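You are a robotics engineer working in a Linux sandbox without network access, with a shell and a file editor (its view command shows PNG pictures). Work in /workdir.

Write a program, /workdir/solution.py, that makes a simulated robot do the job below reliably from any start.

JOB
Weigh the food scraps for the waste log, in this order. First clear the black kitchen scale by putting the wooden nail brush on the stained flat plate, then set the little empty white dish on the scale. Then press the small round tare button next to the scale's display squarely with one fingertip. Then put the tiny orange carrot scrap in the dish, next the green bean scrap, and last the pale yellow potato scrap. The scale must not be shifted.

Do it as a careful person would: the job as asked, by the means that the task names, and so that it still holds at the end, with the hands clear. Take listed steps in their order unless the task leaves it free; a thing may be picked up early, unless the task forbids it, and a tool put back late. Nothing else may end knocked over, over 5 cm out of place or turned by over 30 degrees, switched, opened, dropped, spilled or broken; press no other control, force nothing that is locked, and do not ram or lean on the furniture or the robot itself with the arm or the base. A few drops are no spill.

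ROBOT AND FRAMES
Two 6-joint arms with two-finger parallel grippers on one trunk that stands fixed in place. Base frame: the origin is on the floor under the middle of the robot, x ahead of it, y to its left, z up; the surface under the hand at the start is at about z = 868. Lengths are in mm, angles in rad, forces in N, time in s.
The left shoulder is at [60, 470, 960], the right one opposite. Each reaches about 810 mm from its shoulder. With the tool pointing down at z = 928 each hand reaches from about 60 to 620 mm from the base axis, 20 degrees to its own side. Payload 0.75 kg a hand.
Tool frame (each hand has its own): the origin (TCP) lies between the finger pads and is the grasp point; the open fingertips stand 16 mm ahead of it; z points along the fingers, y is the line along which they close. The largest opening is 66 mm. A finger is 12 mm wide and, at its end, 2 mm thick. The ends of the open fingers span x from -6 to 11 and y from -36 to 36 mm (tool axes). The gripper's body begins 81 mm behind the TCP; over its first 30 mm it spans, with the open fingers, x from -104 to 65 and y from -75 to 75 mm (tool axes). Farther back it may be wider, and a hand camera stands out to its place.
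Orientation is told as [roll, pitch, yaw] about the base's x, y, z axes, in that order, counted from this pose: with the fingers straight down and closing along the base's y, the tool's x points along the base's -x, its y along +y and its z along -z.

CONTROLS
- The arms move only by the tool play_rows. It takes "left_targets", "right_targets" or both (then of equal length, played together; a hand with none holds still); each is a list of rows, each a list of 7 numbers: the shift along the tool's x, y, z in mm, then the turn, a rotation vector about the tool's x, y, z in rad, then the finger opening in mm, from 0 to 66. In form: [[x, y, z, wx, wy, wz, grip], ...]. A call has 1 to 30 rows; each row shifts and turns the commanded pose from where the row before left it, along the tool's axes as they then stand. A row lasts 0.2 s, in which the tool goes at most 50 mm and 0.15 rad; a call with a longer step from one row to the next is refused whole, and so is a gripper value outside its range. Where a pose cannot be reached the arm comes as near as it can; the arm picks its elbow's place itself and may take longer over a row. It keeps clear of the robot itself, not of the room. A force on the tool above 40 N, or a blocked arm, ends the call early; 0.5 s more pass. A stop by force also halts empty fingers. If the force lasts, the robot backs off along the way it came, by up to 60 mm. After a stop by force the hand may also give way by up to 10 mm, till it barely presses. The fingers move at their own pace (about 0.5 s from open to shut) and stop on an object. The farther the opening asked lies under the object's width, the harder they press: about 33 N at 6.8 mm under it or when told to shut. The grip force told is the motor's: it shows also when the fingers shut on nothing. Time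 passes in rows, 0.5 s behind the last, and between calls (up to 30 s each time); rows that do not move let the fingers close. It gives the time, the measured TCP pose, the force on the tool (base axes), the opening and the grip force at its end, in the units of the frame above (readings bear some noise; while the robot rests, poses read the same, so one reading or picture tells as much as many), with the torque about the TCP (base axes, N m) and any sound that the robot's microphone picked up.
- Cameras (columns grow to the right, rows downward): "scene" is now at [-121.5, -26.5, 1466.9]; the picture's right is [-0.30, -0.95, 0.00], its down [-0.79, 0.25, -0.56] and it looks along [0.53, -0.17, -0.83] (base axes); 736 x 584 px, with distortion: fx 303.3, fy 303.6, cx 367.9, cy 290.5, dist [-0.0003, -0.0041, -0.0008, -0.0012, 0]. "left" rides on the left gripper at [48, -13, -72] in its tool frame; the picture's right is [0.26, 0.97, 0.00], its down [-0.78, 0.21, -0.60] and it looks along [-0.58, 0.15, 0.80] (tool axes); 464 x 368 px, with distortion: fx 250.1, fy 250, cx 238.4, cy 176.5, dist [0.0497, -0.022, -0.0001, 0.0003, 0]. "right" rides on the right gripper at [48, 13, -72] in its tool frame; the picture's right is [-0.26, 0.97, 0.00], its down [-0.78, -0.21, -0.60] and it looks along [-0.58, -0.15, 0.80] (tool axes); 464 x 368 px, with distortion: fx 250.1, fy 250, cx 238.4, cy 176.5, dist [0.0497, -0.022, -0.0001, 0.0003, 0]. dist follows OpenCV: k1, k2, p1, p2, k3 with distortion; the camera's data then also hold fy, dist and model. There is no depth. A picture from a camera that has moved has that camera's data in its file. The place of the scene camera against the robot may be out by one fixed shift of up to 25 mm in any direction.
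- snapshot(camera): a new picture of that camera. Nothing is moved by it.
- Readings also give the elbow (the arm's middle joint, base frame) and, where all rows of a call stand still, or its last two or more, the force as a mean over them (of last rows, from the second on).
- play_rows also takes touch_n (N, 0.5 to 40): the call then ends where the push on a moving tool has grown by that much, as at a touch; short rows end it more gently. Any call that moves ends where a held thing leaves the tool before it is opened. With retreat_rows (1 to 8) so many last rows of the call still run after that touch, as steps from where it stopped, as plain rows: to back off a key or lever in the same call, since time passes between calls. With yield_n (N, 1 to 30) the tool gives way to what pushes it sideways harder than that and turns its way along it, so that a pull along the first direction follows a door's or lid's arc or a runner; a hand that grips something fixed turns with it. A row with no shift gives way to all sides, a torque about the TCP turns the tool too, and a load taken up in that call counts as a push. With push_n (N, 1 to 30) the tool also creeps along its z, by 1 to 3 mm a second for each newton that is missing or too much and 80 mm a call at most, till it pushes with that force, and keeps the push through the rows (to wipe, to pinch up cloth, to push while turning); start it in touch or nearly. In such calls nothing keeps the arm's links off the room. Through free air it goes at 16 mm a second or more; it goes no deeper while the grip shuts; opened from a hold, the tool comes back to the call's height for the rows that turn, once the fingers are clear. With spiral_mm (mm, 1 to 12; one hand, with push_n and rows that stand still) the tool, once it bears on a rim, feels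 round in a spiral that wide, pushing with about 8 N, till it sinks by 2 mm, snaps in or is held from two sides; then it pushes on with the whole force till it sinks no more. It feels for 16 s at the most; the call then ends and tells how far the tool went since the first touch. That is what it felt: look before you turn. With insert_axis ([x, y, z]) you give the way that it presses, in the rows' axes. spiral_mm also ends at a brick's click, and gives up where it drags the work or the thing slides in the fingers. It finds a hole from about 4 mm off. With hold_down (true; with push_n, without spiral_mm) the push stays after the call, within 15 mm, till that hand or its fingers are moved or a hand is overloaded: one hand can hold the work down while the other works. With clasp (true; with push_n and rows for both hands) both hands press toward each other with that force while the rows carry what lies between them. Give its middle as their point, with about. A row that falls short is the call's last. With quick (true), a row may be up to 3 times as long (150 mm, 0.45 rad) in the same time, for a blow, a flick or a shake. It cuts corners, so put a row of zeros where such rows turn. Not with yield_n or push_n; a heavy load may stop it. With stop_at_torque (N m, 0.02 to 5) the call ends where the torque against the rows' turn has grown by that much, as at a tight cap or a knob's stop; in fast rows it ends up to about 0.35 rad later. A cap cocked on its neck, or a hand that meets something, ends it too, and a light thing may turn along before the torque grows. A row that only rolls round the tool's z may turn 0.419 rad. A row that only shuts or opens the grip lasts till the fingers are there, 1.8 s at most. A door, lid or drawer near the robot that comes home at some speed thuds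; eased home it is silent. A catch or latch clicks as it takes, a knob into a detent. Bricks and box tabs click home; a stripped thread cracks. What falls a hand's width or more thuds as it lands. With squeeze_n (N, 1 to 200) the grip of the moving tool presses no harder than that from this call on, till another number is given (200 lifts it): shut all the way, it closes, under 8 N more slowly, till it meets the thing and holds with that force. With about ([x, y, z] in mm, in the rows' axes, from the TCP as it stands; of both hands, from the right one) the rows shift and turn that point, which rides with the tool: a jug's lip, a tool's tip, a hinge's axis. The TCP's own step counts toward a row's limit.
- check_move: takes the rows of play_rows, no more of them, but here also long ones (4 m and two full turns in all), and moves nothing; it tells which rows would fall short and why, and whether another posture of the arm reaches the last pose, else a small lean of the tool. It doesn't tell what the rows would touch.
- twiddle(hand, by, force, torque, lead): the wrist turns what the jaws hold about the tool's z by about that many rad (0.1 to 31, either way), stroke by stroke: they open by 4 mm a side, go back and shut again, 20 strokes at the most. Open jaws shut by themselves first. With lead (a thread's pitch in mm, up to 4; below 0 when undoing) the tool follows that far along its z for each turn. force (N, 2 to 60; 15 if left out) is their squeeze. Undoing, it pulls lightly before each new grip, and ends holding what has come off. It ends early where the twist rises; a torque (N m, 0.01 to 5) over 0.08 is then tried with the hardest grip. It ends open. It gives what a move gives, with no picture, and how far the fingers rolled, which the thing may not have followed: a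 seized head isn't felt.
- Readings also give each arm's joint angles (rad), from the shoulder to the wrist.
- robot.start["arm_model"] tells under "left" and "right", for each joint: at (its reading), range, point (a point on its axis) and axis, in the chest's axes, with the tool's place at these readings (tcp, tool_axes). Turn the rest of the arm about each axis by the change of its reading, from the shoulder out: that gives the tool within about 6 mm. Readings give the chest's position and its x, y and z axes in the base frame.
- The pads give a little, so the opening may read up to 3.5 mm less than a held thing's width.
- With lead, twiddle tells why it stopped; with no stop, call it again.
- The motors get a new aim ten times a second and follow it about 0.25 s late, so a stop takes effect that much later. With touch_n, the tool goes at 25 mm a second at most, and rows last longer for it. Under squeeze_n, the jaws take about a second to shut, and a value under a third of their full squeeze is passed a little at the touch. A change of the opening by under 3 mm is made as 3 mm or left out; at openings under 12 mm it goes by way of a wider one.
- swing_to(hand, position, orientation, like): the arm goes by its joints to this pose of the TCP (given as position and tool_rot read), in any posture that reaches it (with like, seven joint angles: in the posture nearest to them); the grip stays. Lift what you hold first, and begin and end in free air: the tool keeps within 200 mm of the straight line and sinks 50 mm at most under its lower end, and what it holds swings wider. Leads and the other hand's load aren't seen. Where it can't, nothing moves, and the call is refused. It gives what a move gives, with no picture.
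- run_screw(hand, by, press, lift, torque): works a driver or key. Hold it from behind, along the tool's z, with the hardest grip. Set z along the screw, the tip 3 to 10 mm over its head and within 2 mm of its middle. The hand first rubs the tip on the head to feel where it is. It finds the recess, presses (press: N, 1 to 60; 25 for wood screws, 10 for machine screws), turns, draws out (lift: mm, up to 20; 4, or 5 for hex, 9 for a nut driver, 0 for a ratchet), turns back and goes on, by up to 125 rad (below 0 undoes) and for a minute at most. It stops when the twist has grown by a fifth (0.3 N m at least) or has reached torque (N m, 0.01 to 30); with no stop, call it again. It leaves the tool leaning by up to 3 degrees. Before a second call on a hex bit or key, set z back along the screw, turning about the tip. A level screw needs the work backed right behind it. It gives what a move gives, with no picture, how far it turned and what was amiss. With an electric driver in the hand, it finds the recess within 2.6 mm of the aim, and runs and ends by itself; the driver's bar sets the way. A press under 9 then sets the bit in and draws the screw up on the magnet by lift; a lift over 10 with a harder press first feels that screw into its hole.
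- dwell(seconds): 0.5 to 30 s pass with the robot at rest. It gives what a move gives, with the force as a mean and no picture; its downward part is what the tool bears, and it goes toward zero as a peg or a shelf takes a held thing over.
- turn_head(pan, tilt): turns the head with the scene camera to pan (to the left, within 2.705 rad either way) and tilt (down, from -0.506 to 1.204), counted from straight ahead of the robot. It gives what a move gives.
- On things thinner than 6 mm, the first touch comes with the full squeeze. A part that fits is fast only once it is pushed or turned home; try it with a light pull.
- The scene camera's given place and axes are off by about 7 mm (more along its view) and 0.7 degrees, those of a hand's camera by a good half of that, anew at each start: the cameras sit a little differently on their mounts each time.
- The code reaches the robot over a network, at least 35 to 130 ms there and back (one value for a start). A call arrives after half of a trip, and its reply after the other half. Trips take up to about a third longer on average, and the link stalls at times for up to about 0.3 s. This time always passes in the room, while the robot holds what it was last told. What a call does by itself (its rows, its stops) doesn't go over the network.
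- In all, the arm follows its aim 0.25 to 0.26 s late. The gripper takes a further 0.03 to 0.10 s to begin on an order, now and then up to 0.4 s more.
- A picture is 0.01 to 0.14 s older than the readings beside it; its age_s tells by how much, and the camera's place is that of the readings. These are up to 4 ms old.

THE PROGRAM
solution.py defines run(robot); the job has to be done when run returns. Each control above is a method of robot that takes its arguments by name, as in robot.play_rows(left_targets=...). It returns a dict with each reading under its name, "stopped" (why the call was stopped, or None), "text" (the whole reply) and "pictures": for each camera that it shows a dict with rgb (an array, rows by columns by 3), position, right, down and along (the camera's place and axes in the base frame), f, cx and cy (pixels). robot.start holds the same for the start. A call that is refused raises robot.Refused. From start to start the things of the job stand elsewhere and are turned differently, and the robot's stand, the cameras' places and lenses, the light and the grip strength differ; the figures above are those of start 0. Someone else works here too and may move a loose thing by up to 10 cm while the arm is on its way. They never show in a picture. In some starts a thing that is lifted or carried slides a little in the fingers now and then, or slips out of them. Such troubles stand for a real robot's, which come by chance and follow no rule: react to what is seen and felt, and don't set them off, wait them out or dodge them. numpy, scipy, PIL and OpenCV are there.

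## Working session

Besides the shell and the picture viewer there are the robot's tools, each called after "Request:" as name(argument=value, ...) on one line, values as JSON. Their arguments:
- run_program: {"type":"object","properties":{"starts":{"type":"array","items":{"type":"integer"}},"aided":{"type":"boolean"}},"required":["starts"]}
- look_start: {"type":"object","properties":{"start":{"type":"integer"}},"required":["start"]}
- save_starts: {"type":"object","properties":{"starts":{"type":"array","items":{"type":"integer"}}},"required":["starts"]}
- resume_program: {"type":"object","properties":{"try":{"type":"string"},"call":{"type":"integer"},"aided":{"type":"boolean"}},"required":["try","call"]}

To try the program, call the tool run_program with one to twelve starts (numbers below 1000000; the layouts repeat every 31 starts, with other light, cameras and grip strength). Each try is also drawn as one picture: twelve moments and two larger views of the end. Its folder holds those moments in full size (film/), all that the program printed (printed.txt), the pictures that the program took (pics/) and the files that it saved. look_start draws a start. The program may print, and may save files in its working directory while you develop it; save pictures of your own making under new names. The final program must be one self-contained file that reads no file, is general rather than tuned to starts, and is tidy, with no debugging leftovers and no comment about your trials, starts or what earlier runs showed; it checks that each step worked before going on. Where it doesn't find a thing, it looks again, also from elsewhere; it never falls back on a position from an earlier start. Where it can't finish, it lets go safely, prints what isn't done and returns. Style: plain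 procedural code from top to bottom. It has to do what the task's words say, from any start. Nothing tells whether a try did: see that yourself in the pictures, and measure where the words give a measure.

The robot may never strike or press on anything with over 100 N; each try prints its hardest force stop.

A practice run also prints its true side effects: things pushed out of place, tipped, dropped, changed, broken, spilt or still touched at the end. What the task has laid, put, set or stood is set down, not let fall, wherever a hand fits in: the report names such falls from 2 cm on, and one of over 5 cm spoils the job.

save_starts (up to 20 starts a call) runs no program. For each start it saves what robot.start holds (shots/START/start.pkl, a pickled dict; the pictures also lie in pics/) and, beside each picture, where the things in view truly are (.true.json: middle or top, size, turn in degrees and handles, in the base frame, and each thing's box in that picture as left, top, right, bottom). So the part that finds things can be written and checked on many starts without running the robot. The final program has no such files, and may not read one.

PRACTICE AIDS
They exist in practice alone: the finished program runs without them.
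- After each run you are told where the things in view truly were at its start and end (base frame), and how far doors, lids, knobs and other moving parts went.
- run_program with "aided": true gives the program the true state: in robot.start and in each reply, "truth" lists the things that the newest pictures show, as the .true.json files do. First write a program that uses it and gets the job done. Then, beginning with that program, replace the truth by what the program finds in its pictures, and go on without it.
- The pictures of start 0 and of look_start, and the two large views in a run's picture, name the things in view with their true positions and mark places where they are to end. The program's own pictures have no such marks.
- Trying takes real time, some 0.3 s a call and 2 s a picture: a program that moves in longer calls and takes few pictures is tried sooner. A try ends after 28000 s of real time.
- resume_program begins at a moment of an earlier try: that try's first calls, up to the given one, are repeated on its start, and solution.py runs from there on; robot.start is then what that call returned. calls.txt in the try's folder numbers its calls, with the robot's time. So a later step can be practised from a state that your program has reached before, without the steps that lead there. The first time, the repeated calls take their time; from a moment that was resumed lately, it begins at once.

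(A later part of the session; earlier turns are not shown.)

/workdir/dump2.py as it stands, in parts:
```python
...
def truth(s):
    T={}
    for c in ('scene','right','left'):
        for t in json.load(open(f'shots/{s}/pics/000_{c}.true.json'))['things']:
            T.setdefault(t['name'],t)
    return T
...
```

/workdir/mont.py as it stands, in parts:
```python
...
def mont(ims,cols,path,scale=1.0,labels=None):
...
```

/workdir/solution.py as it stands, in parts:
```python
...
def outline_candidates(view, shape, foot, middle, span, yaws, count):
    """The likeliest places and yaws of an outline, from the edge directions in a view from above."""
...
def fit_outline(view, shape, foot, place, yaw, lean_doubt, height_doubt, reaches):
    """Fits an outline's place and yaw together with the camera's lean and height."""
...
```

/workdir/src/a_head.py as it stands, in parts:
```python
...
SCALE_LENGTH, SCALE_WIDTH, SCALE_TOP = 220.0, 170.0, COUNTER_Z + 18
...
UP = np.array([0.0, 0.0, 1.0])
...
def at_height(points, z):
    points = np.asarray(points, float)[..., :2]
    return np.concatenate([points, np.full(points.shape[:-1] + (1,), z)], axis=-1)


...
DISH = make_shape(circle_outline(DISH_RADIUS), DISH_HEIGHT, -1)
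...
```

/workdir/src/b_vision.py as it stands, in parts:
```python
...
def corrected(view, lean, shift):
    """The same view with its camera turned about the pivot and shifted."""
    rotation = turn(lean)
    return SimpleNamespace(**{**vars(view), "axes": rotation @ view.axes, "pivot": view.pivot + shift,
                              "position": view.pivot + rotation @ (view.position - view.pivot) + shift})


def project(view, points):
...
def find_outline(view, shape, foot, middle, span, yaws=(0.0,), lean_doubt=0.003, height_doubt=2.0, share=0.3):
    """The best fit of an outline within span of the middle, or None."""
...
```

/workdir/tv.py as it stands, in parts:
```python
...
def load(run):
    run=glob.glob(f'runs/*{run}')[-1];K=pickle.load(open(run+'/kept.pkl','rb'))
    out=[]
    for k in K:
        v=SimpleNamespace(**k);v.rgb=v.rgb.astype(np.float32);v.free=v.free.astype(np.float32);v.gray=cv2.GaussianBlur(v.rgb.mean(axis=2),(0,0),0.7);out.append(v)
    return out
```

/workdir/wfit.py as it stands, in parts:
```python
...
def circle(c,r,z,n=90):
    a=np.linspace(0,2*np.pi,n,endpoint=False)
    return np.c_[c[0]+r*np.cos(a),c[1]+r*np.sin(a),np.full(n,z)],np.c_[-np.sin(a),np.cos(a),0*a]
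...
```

View /workdir/v/a.png

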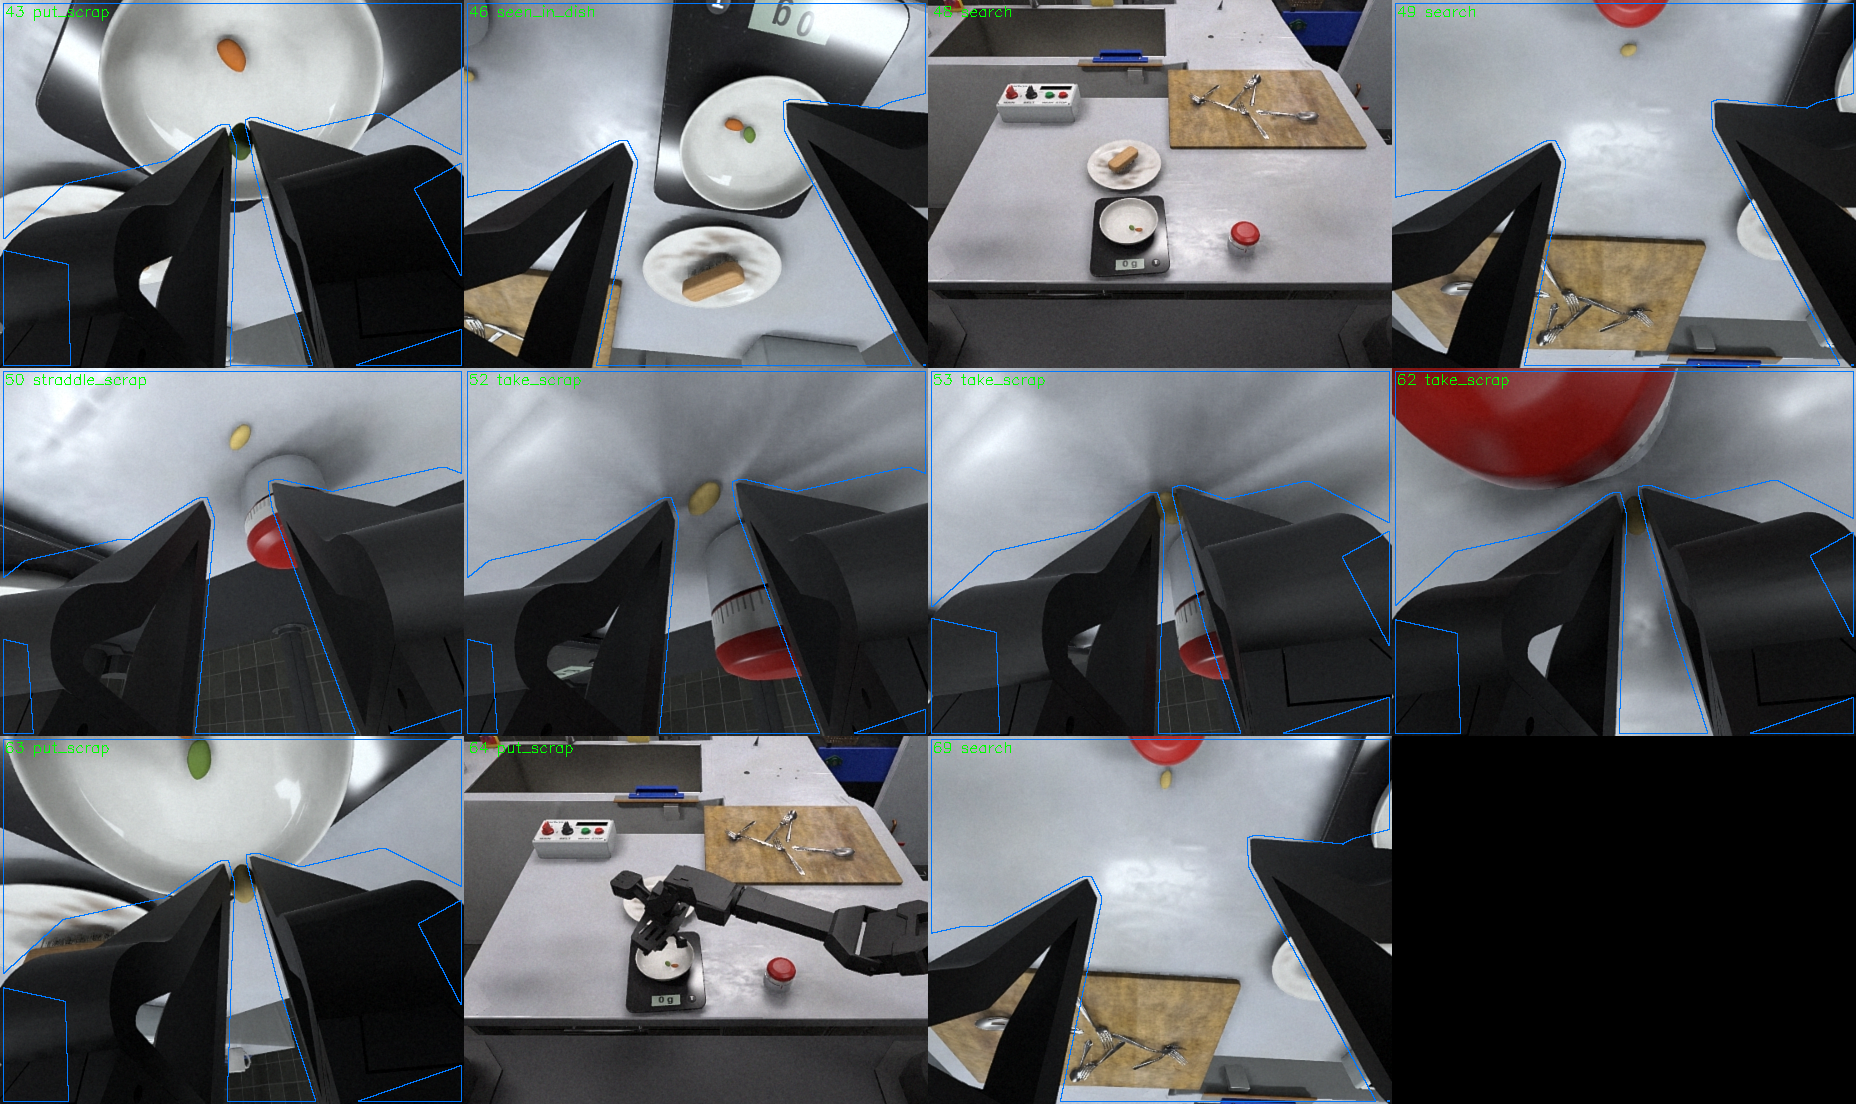

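```bash
cd /workdir && cat tv.py; cat build.py; cat > t_under.py <<'EOF'
import glob,pickle,sys,numpy as np,cv2
from types import SimpleNamespace
import importlib.util
import solution as S
S.log=lambda *a,**k:None
for run in sorted(glob.glob('runs/01[2-9]*')):
    try: K=pickle.load(open(run+'/kept.pkl','rb'))
    except Exception: continue
    for i,k in enumerate(K):
        if k['fn']!='put_scrap' or k['cam']=='scene': continue
        if i>0 and K[i-1]['fn']=='put_scrap': continue
        rgb=k['rgb'].astype(np.float32)
        v=SimpleNamespace(**{**k,'rgb':rgb,'free':k['free'].astype(np.float32),'gray':cv2.GaussianBlur(rgb.mean(2),(0,0),0.7)})
        t=np.array(k['truth']['tablet dish']['centre'][:2])-k['offset'][:2]
        fits=[S.fit_outline(v,S.DISH,S.SCALE_TOP,p,y,0.008,2.0,(8,6,4,3,2)) for p,y in S.outline_candidates(v,S.DISH,S.SCALE_TOP,t,30,(0.,),4)]
        b=max(fits,key=lambda f:f.share*f.quality)
        print(run[5:],i,'e',b.place-t,'share %.2f q %.2f rise %.1f'%(b.share,b.quality,b.rise),'z %.0f'%v.pivot[2])
EOF
python3 t_under.py
```

```text
import sys,pickle,glob,numpy as np,cv2
from types import SimpleNamespace
exec(''.join(open(f).read() for f in ['src/a_head.py','src/b_vision.py']))
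def load(run):
    run=glob.glob(f'runs/*{run}')[-1];K=pickle.load(open(run+'/kept.pkl','rb'))
    out=[]
    for k in K:
        v=SimpleNamespace(**k);v.rgb=v.rgb.astype(np.float32);v.free=v.free.astype(np.float32);v.gray=cv2.GaussianBlur(v.rgb.mean(axis=2),(0,0),0.7);out.append(v)
    return out
import sys,glob
s=''.join(open(f).read() for f in sorted(glob.glob('src/[a-y]_*.py')))
if 'final' in sys.argv: s=''.join(l for l in s.splitlines(True) if not l.rstrip().endswith('#DBG'))
else: s+=open('src/z_debug.py').read()
compile(s,'solution.py','exec');open('solution.py','w').write(s)
012_start1 41 e [3.8 5.3] share 0.11 q 1.00 rise -3.7 z 931
012_start1 64 e [2.4 3.9] share 0.14 q 1.00 rise -3.9 z 936
012_start1 94 e [1.5 1.8] share 0.33 q 1.00 rise -3.1 z 951
012_start1 112 e [0.9 1.5] share 0.32 q 0.83 rise -0.9 z 947
012_start2 37 e [ 3.7 -5.4] share 0.31 q 0.80 rise 0.4 z 943
012_start2 46 e [-23.8  -9.9] share 0.09 q 0.30 rise 0.3 z 946
012_start2 58 e [ 4.6 -5.6] share 0.23 q 0.75 rise 0.6 z 945
012_start5 53 e [10.1 -9.4] share 0.27 q 0.77 rise -1.6 z 948
012_start5 64 e [ 6.7 -8. ] share 0.34 q 0.78 rise -0.0 z 950
012_start5 73 e [ 7.1 -8.2] share 0.31 q 0.85 rise -1.0 z 950
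012_start8 34 e [-24.4 -28. ] share 0.16 q 0.41 rise 0.2 z 946
012_start8 45 e [-4.3 -2.9] share 0.23 q 0.53 rise 0.5 z 946
012_start8 57 e [-3.1 -3.7] share 0.38 q 0.89 rise 0.5 z 945
013_start0 40 e [ 2.9 -3. ] share 0.31 q 0.82 rise -0.5 z 947
013_start0 49 e [ 5.1 -4. ] share 0.28 q 0.89 rise -1.3 z 946
013_start0 58 e [ 3.2 -3.4] share 0.17 q 0.62 rise -0.9 z 950
013_start1 35 e [-0.3  1.6] share 0.30 q 0.93 rise -2.7 z 948
013_start1 44 e [0.1 1.3] share 0.32 q 0.83 rise -2.0 z 949
013_start1 53 e [0.2 1.4] share 0.26 q 0.79 rise -3.0 z 949
013_start26 33 e [ 0.6 -3. ] share 0.43 q 0.95 rise 0.5 z 946
013_start7 36 e [ 1.  -0.7] share 0.31 q 0.76 rise 0.0 z 946
013_start7 46 e [-1.1  0.5] share 0.34 q 0.97 rise -1.8 z 946
013_start7 55 e [-0.2 -0.1] share 0.33 q 0.91 rise 0.3 z 947
014_start12 40 e [ -5.8 -24.2] share 0.10 q 0.27 rise -1.0 z 949
014_start12 50 e [ 3.2 17.2] share 0.12 q 0.23 rise 0.0 z 949
014_start12 67 e [-5.   9.4] share 0.41 q 0.97 rise 0.7 z 952
014_start14 43 e [ 0.5 -4. ] share 0.16 q 0.42 rise 0.2 z 953
014_start14 63 e [-2.7 -2.9] share 0.24 q 0.61 rise -0.5 z 957
014_start14 74 e [-2.7 -2.5] share 0.22 q 0.56 rise -0.7 z 957
014_start14 94 e [-4.2 -2.5] share 0.20 q 0.51 rise -2.3 z 957
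014_start14 114 e [-2.8 -2.6] share 0.23 q 0.57 rise -0.9 z 958
014_start14 137 e [-3.6 -2.8] share 0.20 q 0.51 rise -1.3 z 958
014_start14 173 e [-28.7  -5.4] share 0.11 q 0.27 rise -0.0 z 955
014_start25 32 e [ 5.2 -2.8] share 0.32 q 0.97 rise -0.5 z 950
014_start25 47 e [ 3.4 -3.9] share 0.21 q 0.66 rise -0.3 z 951
014_start25 56 e [ 1.4 -3.7] share 0.27 q 0.69 rise -1.0 z 948
014_start26 33 e [ 1.2 -3.5] share 0.30 q 0.90 rise 0.4 z 948
014_start26 53 e [-11.5 -20.5] share 0.11 q 0.33 rise -0.3 z 948
014_start26 63 e [ 2.  -2.7] share 0.38 q 1.00 rise 0.2 z 948
014_start29 32 e [ 2.6 -3.1] share 0.30 q 0.82 rise -2.2 z 949
014_start29 47 e [ 1.2 -2.9] share 0.22 q 0.69 rise -1.0 z 947
014_start29 56 e [ 0.1 -2.8] share 0.34 q 0.78 rise -0.7 z 947
014_start3 32 e [-1.6 -4.1] share 0.12 q 0.41 rise 0.0 z 949
014_start3 42 e [-1.5 -1.4] share 0.18 q 0.57 rise 0.5 z 951
014_start3 52 e [-5.3 -0.2] share 0.19 q 0.59 rise 0.1 z 951
```

```bash
cd /workdir && cat mont.py; cat > t_under2.py <<'EOF'
from tv import *
from mont import mont
ims=[];lab=[]
for run,i in [('012_start2',46),('012_start8',34),('014_start12',40),('014_start12',50),('014_start14',43),('014_start14',63),('014_start26',53),('014_start3',32)]:
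    v=load(run)[i]
    t=np.array(v.truth['tablet dish']['centre'][:2])-v.offset[:2]
    b=fit_outline(v,DISH,SCALE_TOP,t,0,0.008,2.0,(16,12,8,6,4,3,2))
    print(run,i,b.place-t,b.share,b.quality)
    im=v.rgb.astype(np.uint8).copy()
    for p in project(v,at_height(t+DISH.points,SCALE_TOP+29)): cv2.circle(im,tuple(int(x) for x in p),1,(255,0,0),-1)
    for p in project(b.view,at_height(b.place+DISH.points,SCALE_TOP+29)): cv2.circle(im,tuple(int(x) for x in p),1,(0,255,0),-1)
    ims.append(im);lab.append(f'{run} {i}')
mont(ims,4,'v/a.png',1.0,lab)
EOF
python3 t_under2.py
```

```text
import cv2,numpy as np
def mont(ims,cols,path,scale=1.0,labels=None):
    h=max(i.shape[0] for i in ims);w=max(i.shape[1] for i in ims)
    rows=-(-len(ims)//cols);M=np.zeros((rows*h,cols*w,3),np.uint8)
    for k,i in enumerate(ims):
        if i.ndim==2:i=np.dstack([i]*3)
        i=np.ascontiguousarray(i[...,::-1]).astype(np.uint8)
        cv2.putText(i,str(labels[k] if labels else k),(4,int(16/scale)),0,0.5/scale,(0,255,0),1)
        M[k//cols*h:k//cols*h+i.shape[0],k%cols*w:k%cols*w+i.shape[1]]=i
    cv2.imwrite(path,cv2.resize(M,None,fx=scale,fy=scale,interpolation=cv2.INTER_AREA if scale<1 else cv2.INTER_CUBIC))
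012_start2 46 [ 5.86837721 -7.3236817 ] 0.17777777777777778 0.6956521739130435
012_start8 34 [-0.64094486 -6.67066733] 0.12222222222222222 0.3142857142857143
014_start12 40 [-4.5455446 -3.4768738] 0.16666666666666666 0.5
014_start12 50 [-2.33800855  3.59866775] 0.13333333333333333 0.35294117647058826
014_start14 43 [ 1.51049469 -3.72500075] 0.15555555555555556 0.4117647058823529
014_start14 63 [-2.26657476 -5.84094598] 0.03333333333333333 0.08571428571428572
014_start26 53 [-1.83362337 -2.36155817] 0.03333333333333333 0.0967741935483871
014_start3 32 [-1.81134351 -4.0578617 ] 0.05555555555555555 0.19230769230769232
```

View /workdir/v/a.png

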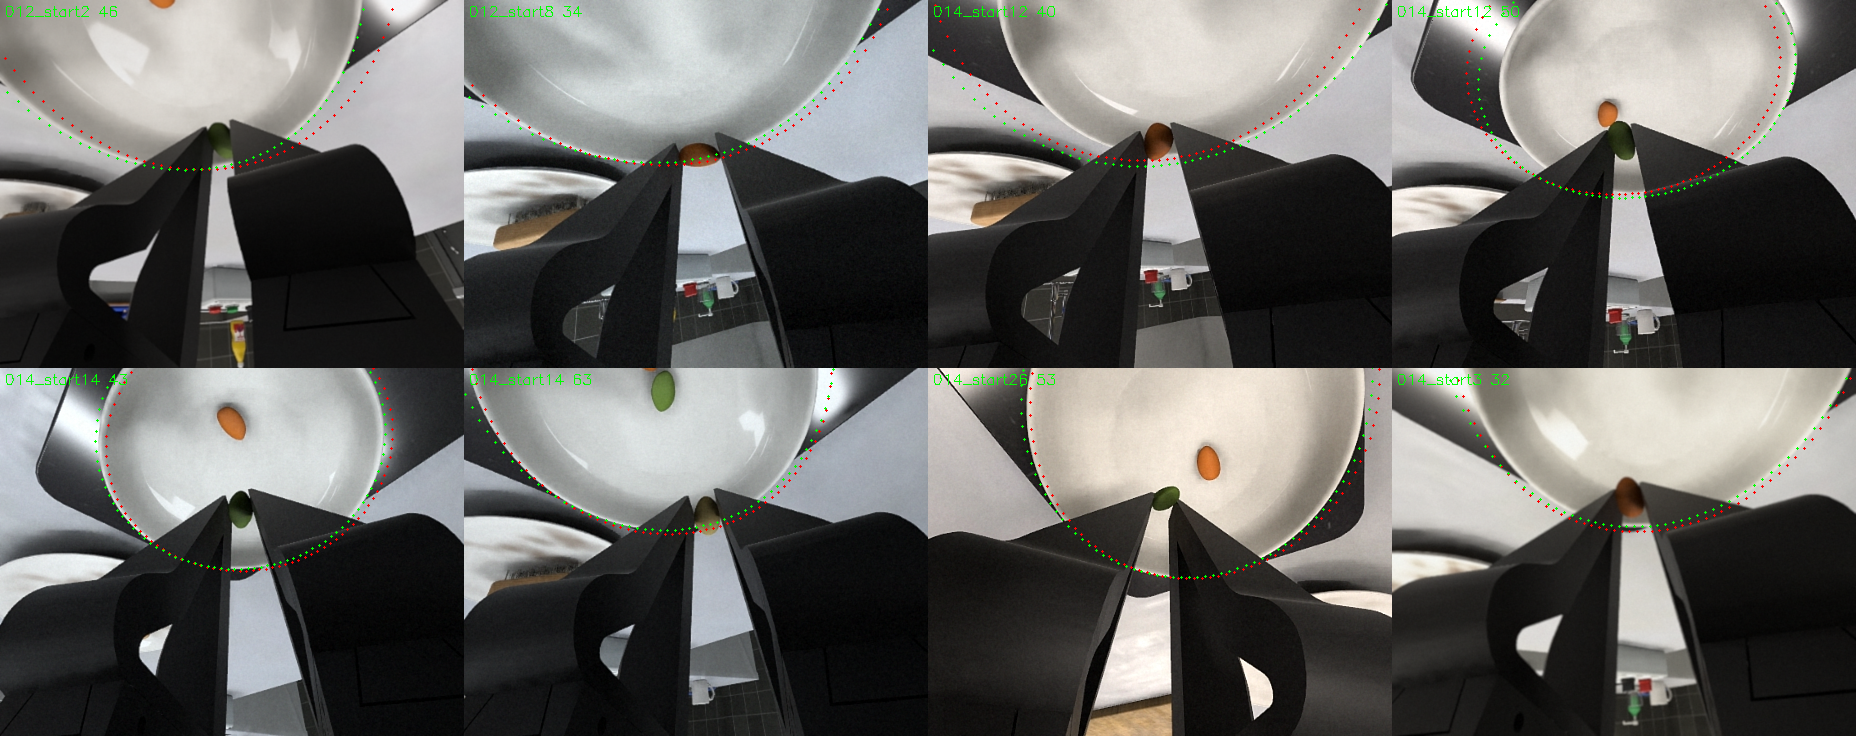

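```bash
cd /workdir && grep -h "release at" runs/01[2-4]*/log.txt | sed 's/.*release at//' | cut -c1-40 | tr '\n' ';'; echo; cat > t_under.py <<'EOF'
from tv import *
np.set_printoptions(precision=1,suppress=True)
for run in sorted(glob.glob('runs/01[2-9]*')):
    try: K=load(run[5:])
    except Exception: continue
    o=[]
    for i,v in enumerate(K):
        if v.fn!='put_scrap' or v.cam=='scene': continue
        if i>0 and K[i-1].fn=='put_scrap': continue
        t=np.array(v.truth['tablet dish']['centre'][:2])-v.offset[:2]
        fits=[]
        for dz in (-5,0,5,10):
            f=find_outline(corrected(v,np.zeros(3),dz*UP),DISH,SCALE_TOP,t,30,lean_doubt=0.012,height_doubt=6.,share=0.2)
            if f: f.rise+=dz;fits.append(f)
        b=max(fits,key=lambda f:f.share*f.quality,default=None)
        o.append('%d None'%i if b is None else '%d e%s s%.2f q%.2f r%.1f n%d'%(i,b.place-t,b.share,b.quality,b.rise,len(fits)))
    print(run[5:],' | '.join(o))
EOF
python3 t_under.py
```

```text
 [-2.1 -1.6  3.1] 9.20 ; [-0.1 -0.6  1. ] 0.00 ; [-1.4 -1.8 -1.3] 10.70 ; [-1.6  0.6 -2.6] 9.80 ; [ 0.6  0.6 10.5] 0.00 ; [-0.6 -2.1  2. ] 14.70 ; [-0.9 -1.8  1.2] 10.80 ; [ 2.9  2.6 -1.1] 16.00 ; [ 1.3  2.7 -0.6] 8.60 ; [ 1.   4.9 -0.8] 12.50 ; [ 0.9  2.7 -0.2] 10.20 ; [0.6 0.4 7.1] 0.00 ; [-1.3  0.1  0.2] 9.30 ; [0.1 1.5 2.8] 10.10 ; [2.2 1.4 1.4] 9.40 ; [1.6 2.2 2.6] 10.40 ; [ 1.   0.5 -1.2] 0.00 ; [-0.2  0.7 -1.2] 9.70 ; [-0.2 -0.4  1.1] 14.60 ; [-0.9  0.3 -2. ] 9.40 ; [-0.9 -1.9 -4.9] 12.00 spot [15.8  2.4]; [-0.4  2.3 -3.5] 9.20 spot [ -5.9 -14.9; [ 0.1 -0.4 -0.7] 2.80 spot [-10.   12.5; [-1.5  0.7  0.3] 9.20 spot [ -7.1 -14.3; [-0.1 -1.1  0.4] 10.60 spot [-6.3 14.7]; [ 1.3 -2.7  0.2] 8.90 spot [15.9 -1.9] ; [-0.9  1.   1.1] 15.00 spot [ -9.6 -12.; [-1.9 -0.  -1.1] 12.50 spot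 [14.7  6.2]; [-2.6  4.1 -3. ] 4.60 spot [ -1.9 -15.9; [-2.6  2.8 -0.5] 9.10 spot [-12.8   9.6; [ 2.2 -3.2  0.9] 10.10 spot [-5.7 14.9]; [ 2.9 -1.8  0.9] 8.40 spot [15.8 -2.5] ; [ 2.4 -0.7  0.9] 10.80 spot [-10.1 -12.; [-1.1  1.7 -3.2] 9.40 spot [16.   1.2] ; [-0.6 -1.  -1.2] 9.20 spot [ -7.  -14.4; [ 0.3  3.1 -3.6] 9.20 spot [-8.9 13.3] ;
012_start1 41 None | 64 None | 94 e[1.2 1.5] s0.32 q1.00 r-3.1 n2 | 112 e[0.8 1.4] s0.32 q0.83 r-0.9 n2
012_start2 37 e[ 4.  -5.3] s0.32 q0.81 r1.0 n3 | 46 e[ 6.1 -7.2] s0.24 q0.96 r1.9 n2 | 58 e[ 5.7 -5.8] s0.26 q0.79 r0.5 n2
012_start5 53 e[ 9.6 -9.6] s0.27 q0.77 r-1.7 n3 | 64 e[ 6.7 -8.1] s0.36 q0.80 r-0.0 n2 | 73 e[ 7.  -8.2] s0.31 q0.85 r-1.0 n2
012_start8 34 e[-2.7 -3.1] s0.33 q0.86 r1.0 n4 | 45 e[-4.  -1.8] s0.38 q0.87 r0.2 n3 | 57 e[-4.  -3.5] s0.39 q0.92 r0.6 n3
013_start0 40 e[ 2.6 -2.9] s0.31 q0.82 r-0.4 n3 | 49 e[ 4.8 -4.1] s0.28 q0.89 r-1.4 n3 | 58 None
013_start1 35 e[-0.5  1.5] s0.30 q0.93 r-2.8 n4 | 44 e[0.1 1.4] s0.32 q0.83 r-2.1 n3 | 53 e[0.2 1.7] s0.28 q0.86 r-3.0 n2
013_start26 33 e[ 0.5 -3. ] s0.43 q0.95 r0.6 n4
013_start7 36 e[ 1.  -0.7] s0.31 q0.78 r0.1 n2 | 46 e[-1.3  0.5] s0.36 q1.00 r-1.8 n3 | 55 e[-0.1  0.2] s0.34 q0.94 r1.0 n3
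014_start12 40 e[-5.8 10.6] s0.36 q1.00 r4.6 n2 | 50 e[-2.5  9. ] s0.36 q0.91 r2.8 n3 | 67 e[-5.   9.3] s0.41 q1.00 r0.7 n2
014_start14 43 e[ 2.2 -3. ] s0.30 q0.82 r1.8 n2 | 63 e[ 3.5 -1.9] s0.37 q0.82 r4.0 n3 | 74 e[ 4.1 -1.7] s0.37 q0.87 r3.8 n3 | 94 e[ 3.7 -1.6] s0.36 q0.86 r3.8 n3 | 114 e[ 4.4 -1.6] s0.37 q0.85 r3.8 n3 | 137 e[ 3.5 -2. ] s0.36 q0.86 r3.6 n3 | 173 e[ 4.1 -1.6] s0.34 q0.89 r3.8 n3
014_start25 32 e[ 5.2 -2.9] s0.31 q0.93 r-0.5 n3 | 47 e[ 3.3 -4.1] s0.21 q0.66 r-0.4 n2 | 56 e[ 1.2 -3.8] s0.28 q0.71 r-0.8 n3
014_start26 33 e[ 1.6 -3.5] s0.31 q0.93 r1.2 n2 | 53 e[ 1.2 -3.6] s0.36 q1.00 r2.5 n3 | 63 e[ 2.  -2.7] s0.38 q1.00 r0.2 n3
014_start29 32 e[ 3.1 -3.2] s0.33 q0.91 r-2.7 n2 | 47 None | 56 e[ 0.1 -3. ] s0.37 q0.82 r-0.4 n3
014_start3 32 e[-2.6 -0.5] s0.22 q0.80 r3.4 n3 | 42 e[-1.6 -1. ] s0.24 q0.79 r1.5 n3 | 52 e[-1.4 -1.4] s0.26 q0.79 r4.0 n2
```

```bash
cd /workdir && for r in 25 26 29 12; do echo == $r; grep -v '^2' runs/014_start$r/log.txt | grep -B7 -A12 -E "pinch (0\.|1\.|3\.)" | grep -E "pic|pinch|scrap seen|scraps|touch|off" | cut -c1-170; done
```

```text
== 25
1 #159 235s pic 38 right straddle_scrap 
0 #159 235s scrap seen 0 (e[ 1. -0.] (15.81 10.13) 81.05 0.47) 
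0 #172 247s touch right at 884.3 in 892.00 870.00 steps [ 1.2  2.2  1.2  1.3  0.9  0.9  0.1 -0. ] trail 10.76 push 14.90 5.70 
1 #174 248s pic 39 right take_scrap 
0 #174 248s off [1.3 0.7] [1.3 0.8] (15.54 10.11) 
0 #175 251s pinch 1.30 
1 #176 251s pic 40 right take_scrap 
1 #181 261s pic 41 scene search 
0 #181 261s dish e[ 0.5 -1.9] 886.00 off pan 3.53 
1 #182 261s pic 42 scene search 
0 #182 261s scraps bean [('carrot', 'e[4.8 1. ]', 0.4), ('bean', 'e[3.2 2.7]', 0.24), ('potato', 'e[2.3 1.9]', 0.23)] 
1 #185 268s pic 43 right straddle_scrap 
== 26
1 #184 257s pic 44 left straddle_scrap 
0 #184 257s scrap seen 0 (e[ 3.8 -3. ] (15.72 6.51) 79.25 0.45) 
0 #198 269s touch left at 885.2 in 893.44 871.44 steps [ 2.7 -0.   2.6  1.   1.6  0.8 -0.   0.1] trail 8.06 push 6.10 5.40 
1 #200 270s pic 45 left take_scrap 
0 #200 270s off [-1.6 -2.3] [-1.6 -2.6] (15.58 6.11) 
0 #201 272s pinch 0.00 
1 #202 272s pic 46 left take_scrap 
1 #207 286s pic 47 scene search 
0 #207 286s dish e[ 5.3 -1.5] 886.00 off pan 2.83 
1 #208 286s pic 48 scene search 
0 #208 286s scraps bean [('carrot', 'e[12.1 -0.4]', 0.49), ('potato', 'e[12.3 -1.9]', 0.28), ('bean', 'e[12.2 -2.2]', 0.27)] 
1 #211 295s pic 49 left straddle_scrap 
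== 29
1 #164 228s pic 38 right straddle_scrap 
0 #164 228s scrap seen 0 (e[ 0.1 -0.6] (16.19 9.57) 80.77 0.45) 
0 #176 239s touch right at 884.6 in 892.00 870.00 steps [ 1.2  1.1  1.5  1.   2.   1.  -0.   0.1] trail 10.64 push 17.50 6.30 
1 #178 239s pic 39 right take_scrap 
0 #178 239s off [-2.4  2. ] [-2.5  1.5] (15.95 9.54) 
0 #179 242s pinch 0.00 
1 #180 242s pic 40 right take_scrap 
1 #185 253s pic 41 scene search 
0 #185 253s dish e[-6.5 -0.6] 886.00 off pan 9.23 
1 #186 253s pic 42 scene search 
0 #186 253s scraps bean [('carrot', 'e[1.6 0.2]', 0.37), ('bean', 'e[2.6 0.7]', 0.27), ('potato', 'e[2.  2.1]', 0.23)] 
1 #189 260s pic 43 right straddle_scrap 
== 12
1 #262 361s pic 64 right straddle_scrap 
0 #262 361s scrap seen 0 (e[-9.4 10.5] (13.80 9.03) 43.79 0.43) 
0 #277 374s touch right at 884.8 in 893.87 871.87 steps [ 0.9  1.4  1.3  1.2  2.5 -0.  -0.   0.1] trail 14.48 push 15.30 7.20 
1 #279 375s pic 65 right take_scrap 
0 #279 375s off [-1.3  0.3] [-1.5  0.4] (13.47 8.40) 
0 #280 378s pinch 3.00 
1 #281 378s pic 66 right take_scrap 
1 #284 383s pic 67 right put_scrap 
0 #299 397s touch right at 911.1 in 921.02 902.02 steps [ 2.2  0.2  0.5  0.4  0.6  0.4 -0.  -0. ] trail 18.82 push 12.10 6.40 
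1 #301 398s pic 68 right put_scrap 
```

```bash
cd /workdir && cat > crop.py <<'EOF'
from tv import *
from mont import mont
ims=[];lab=[]
for run,idx in eval(sys.argv[1]):
    K=load(run)
    for i in idx:
        im=K[i].rgb[70:220,160:320]
        im=(255*(im/255)**0.7).astype(np.uint8)
        ims.append(cv2.resize(im,None,fx=2,fy=2,interpolation=cv2.INTER_CUBIC));lab.append(f'{run[4:]} {i}')
mont(ims,6,'v/a.png',1.0,lab)
EOF
python3 crop.py "[('014_start25',[39,40,43]),('014_start26',[45,46,49]),('014_start29',[39,40,43]),('014_start12',[65,66,67]),('014_start25',[54,55,56]),('014_start26',[31,32,33])]"
```

```text
(no output)
```

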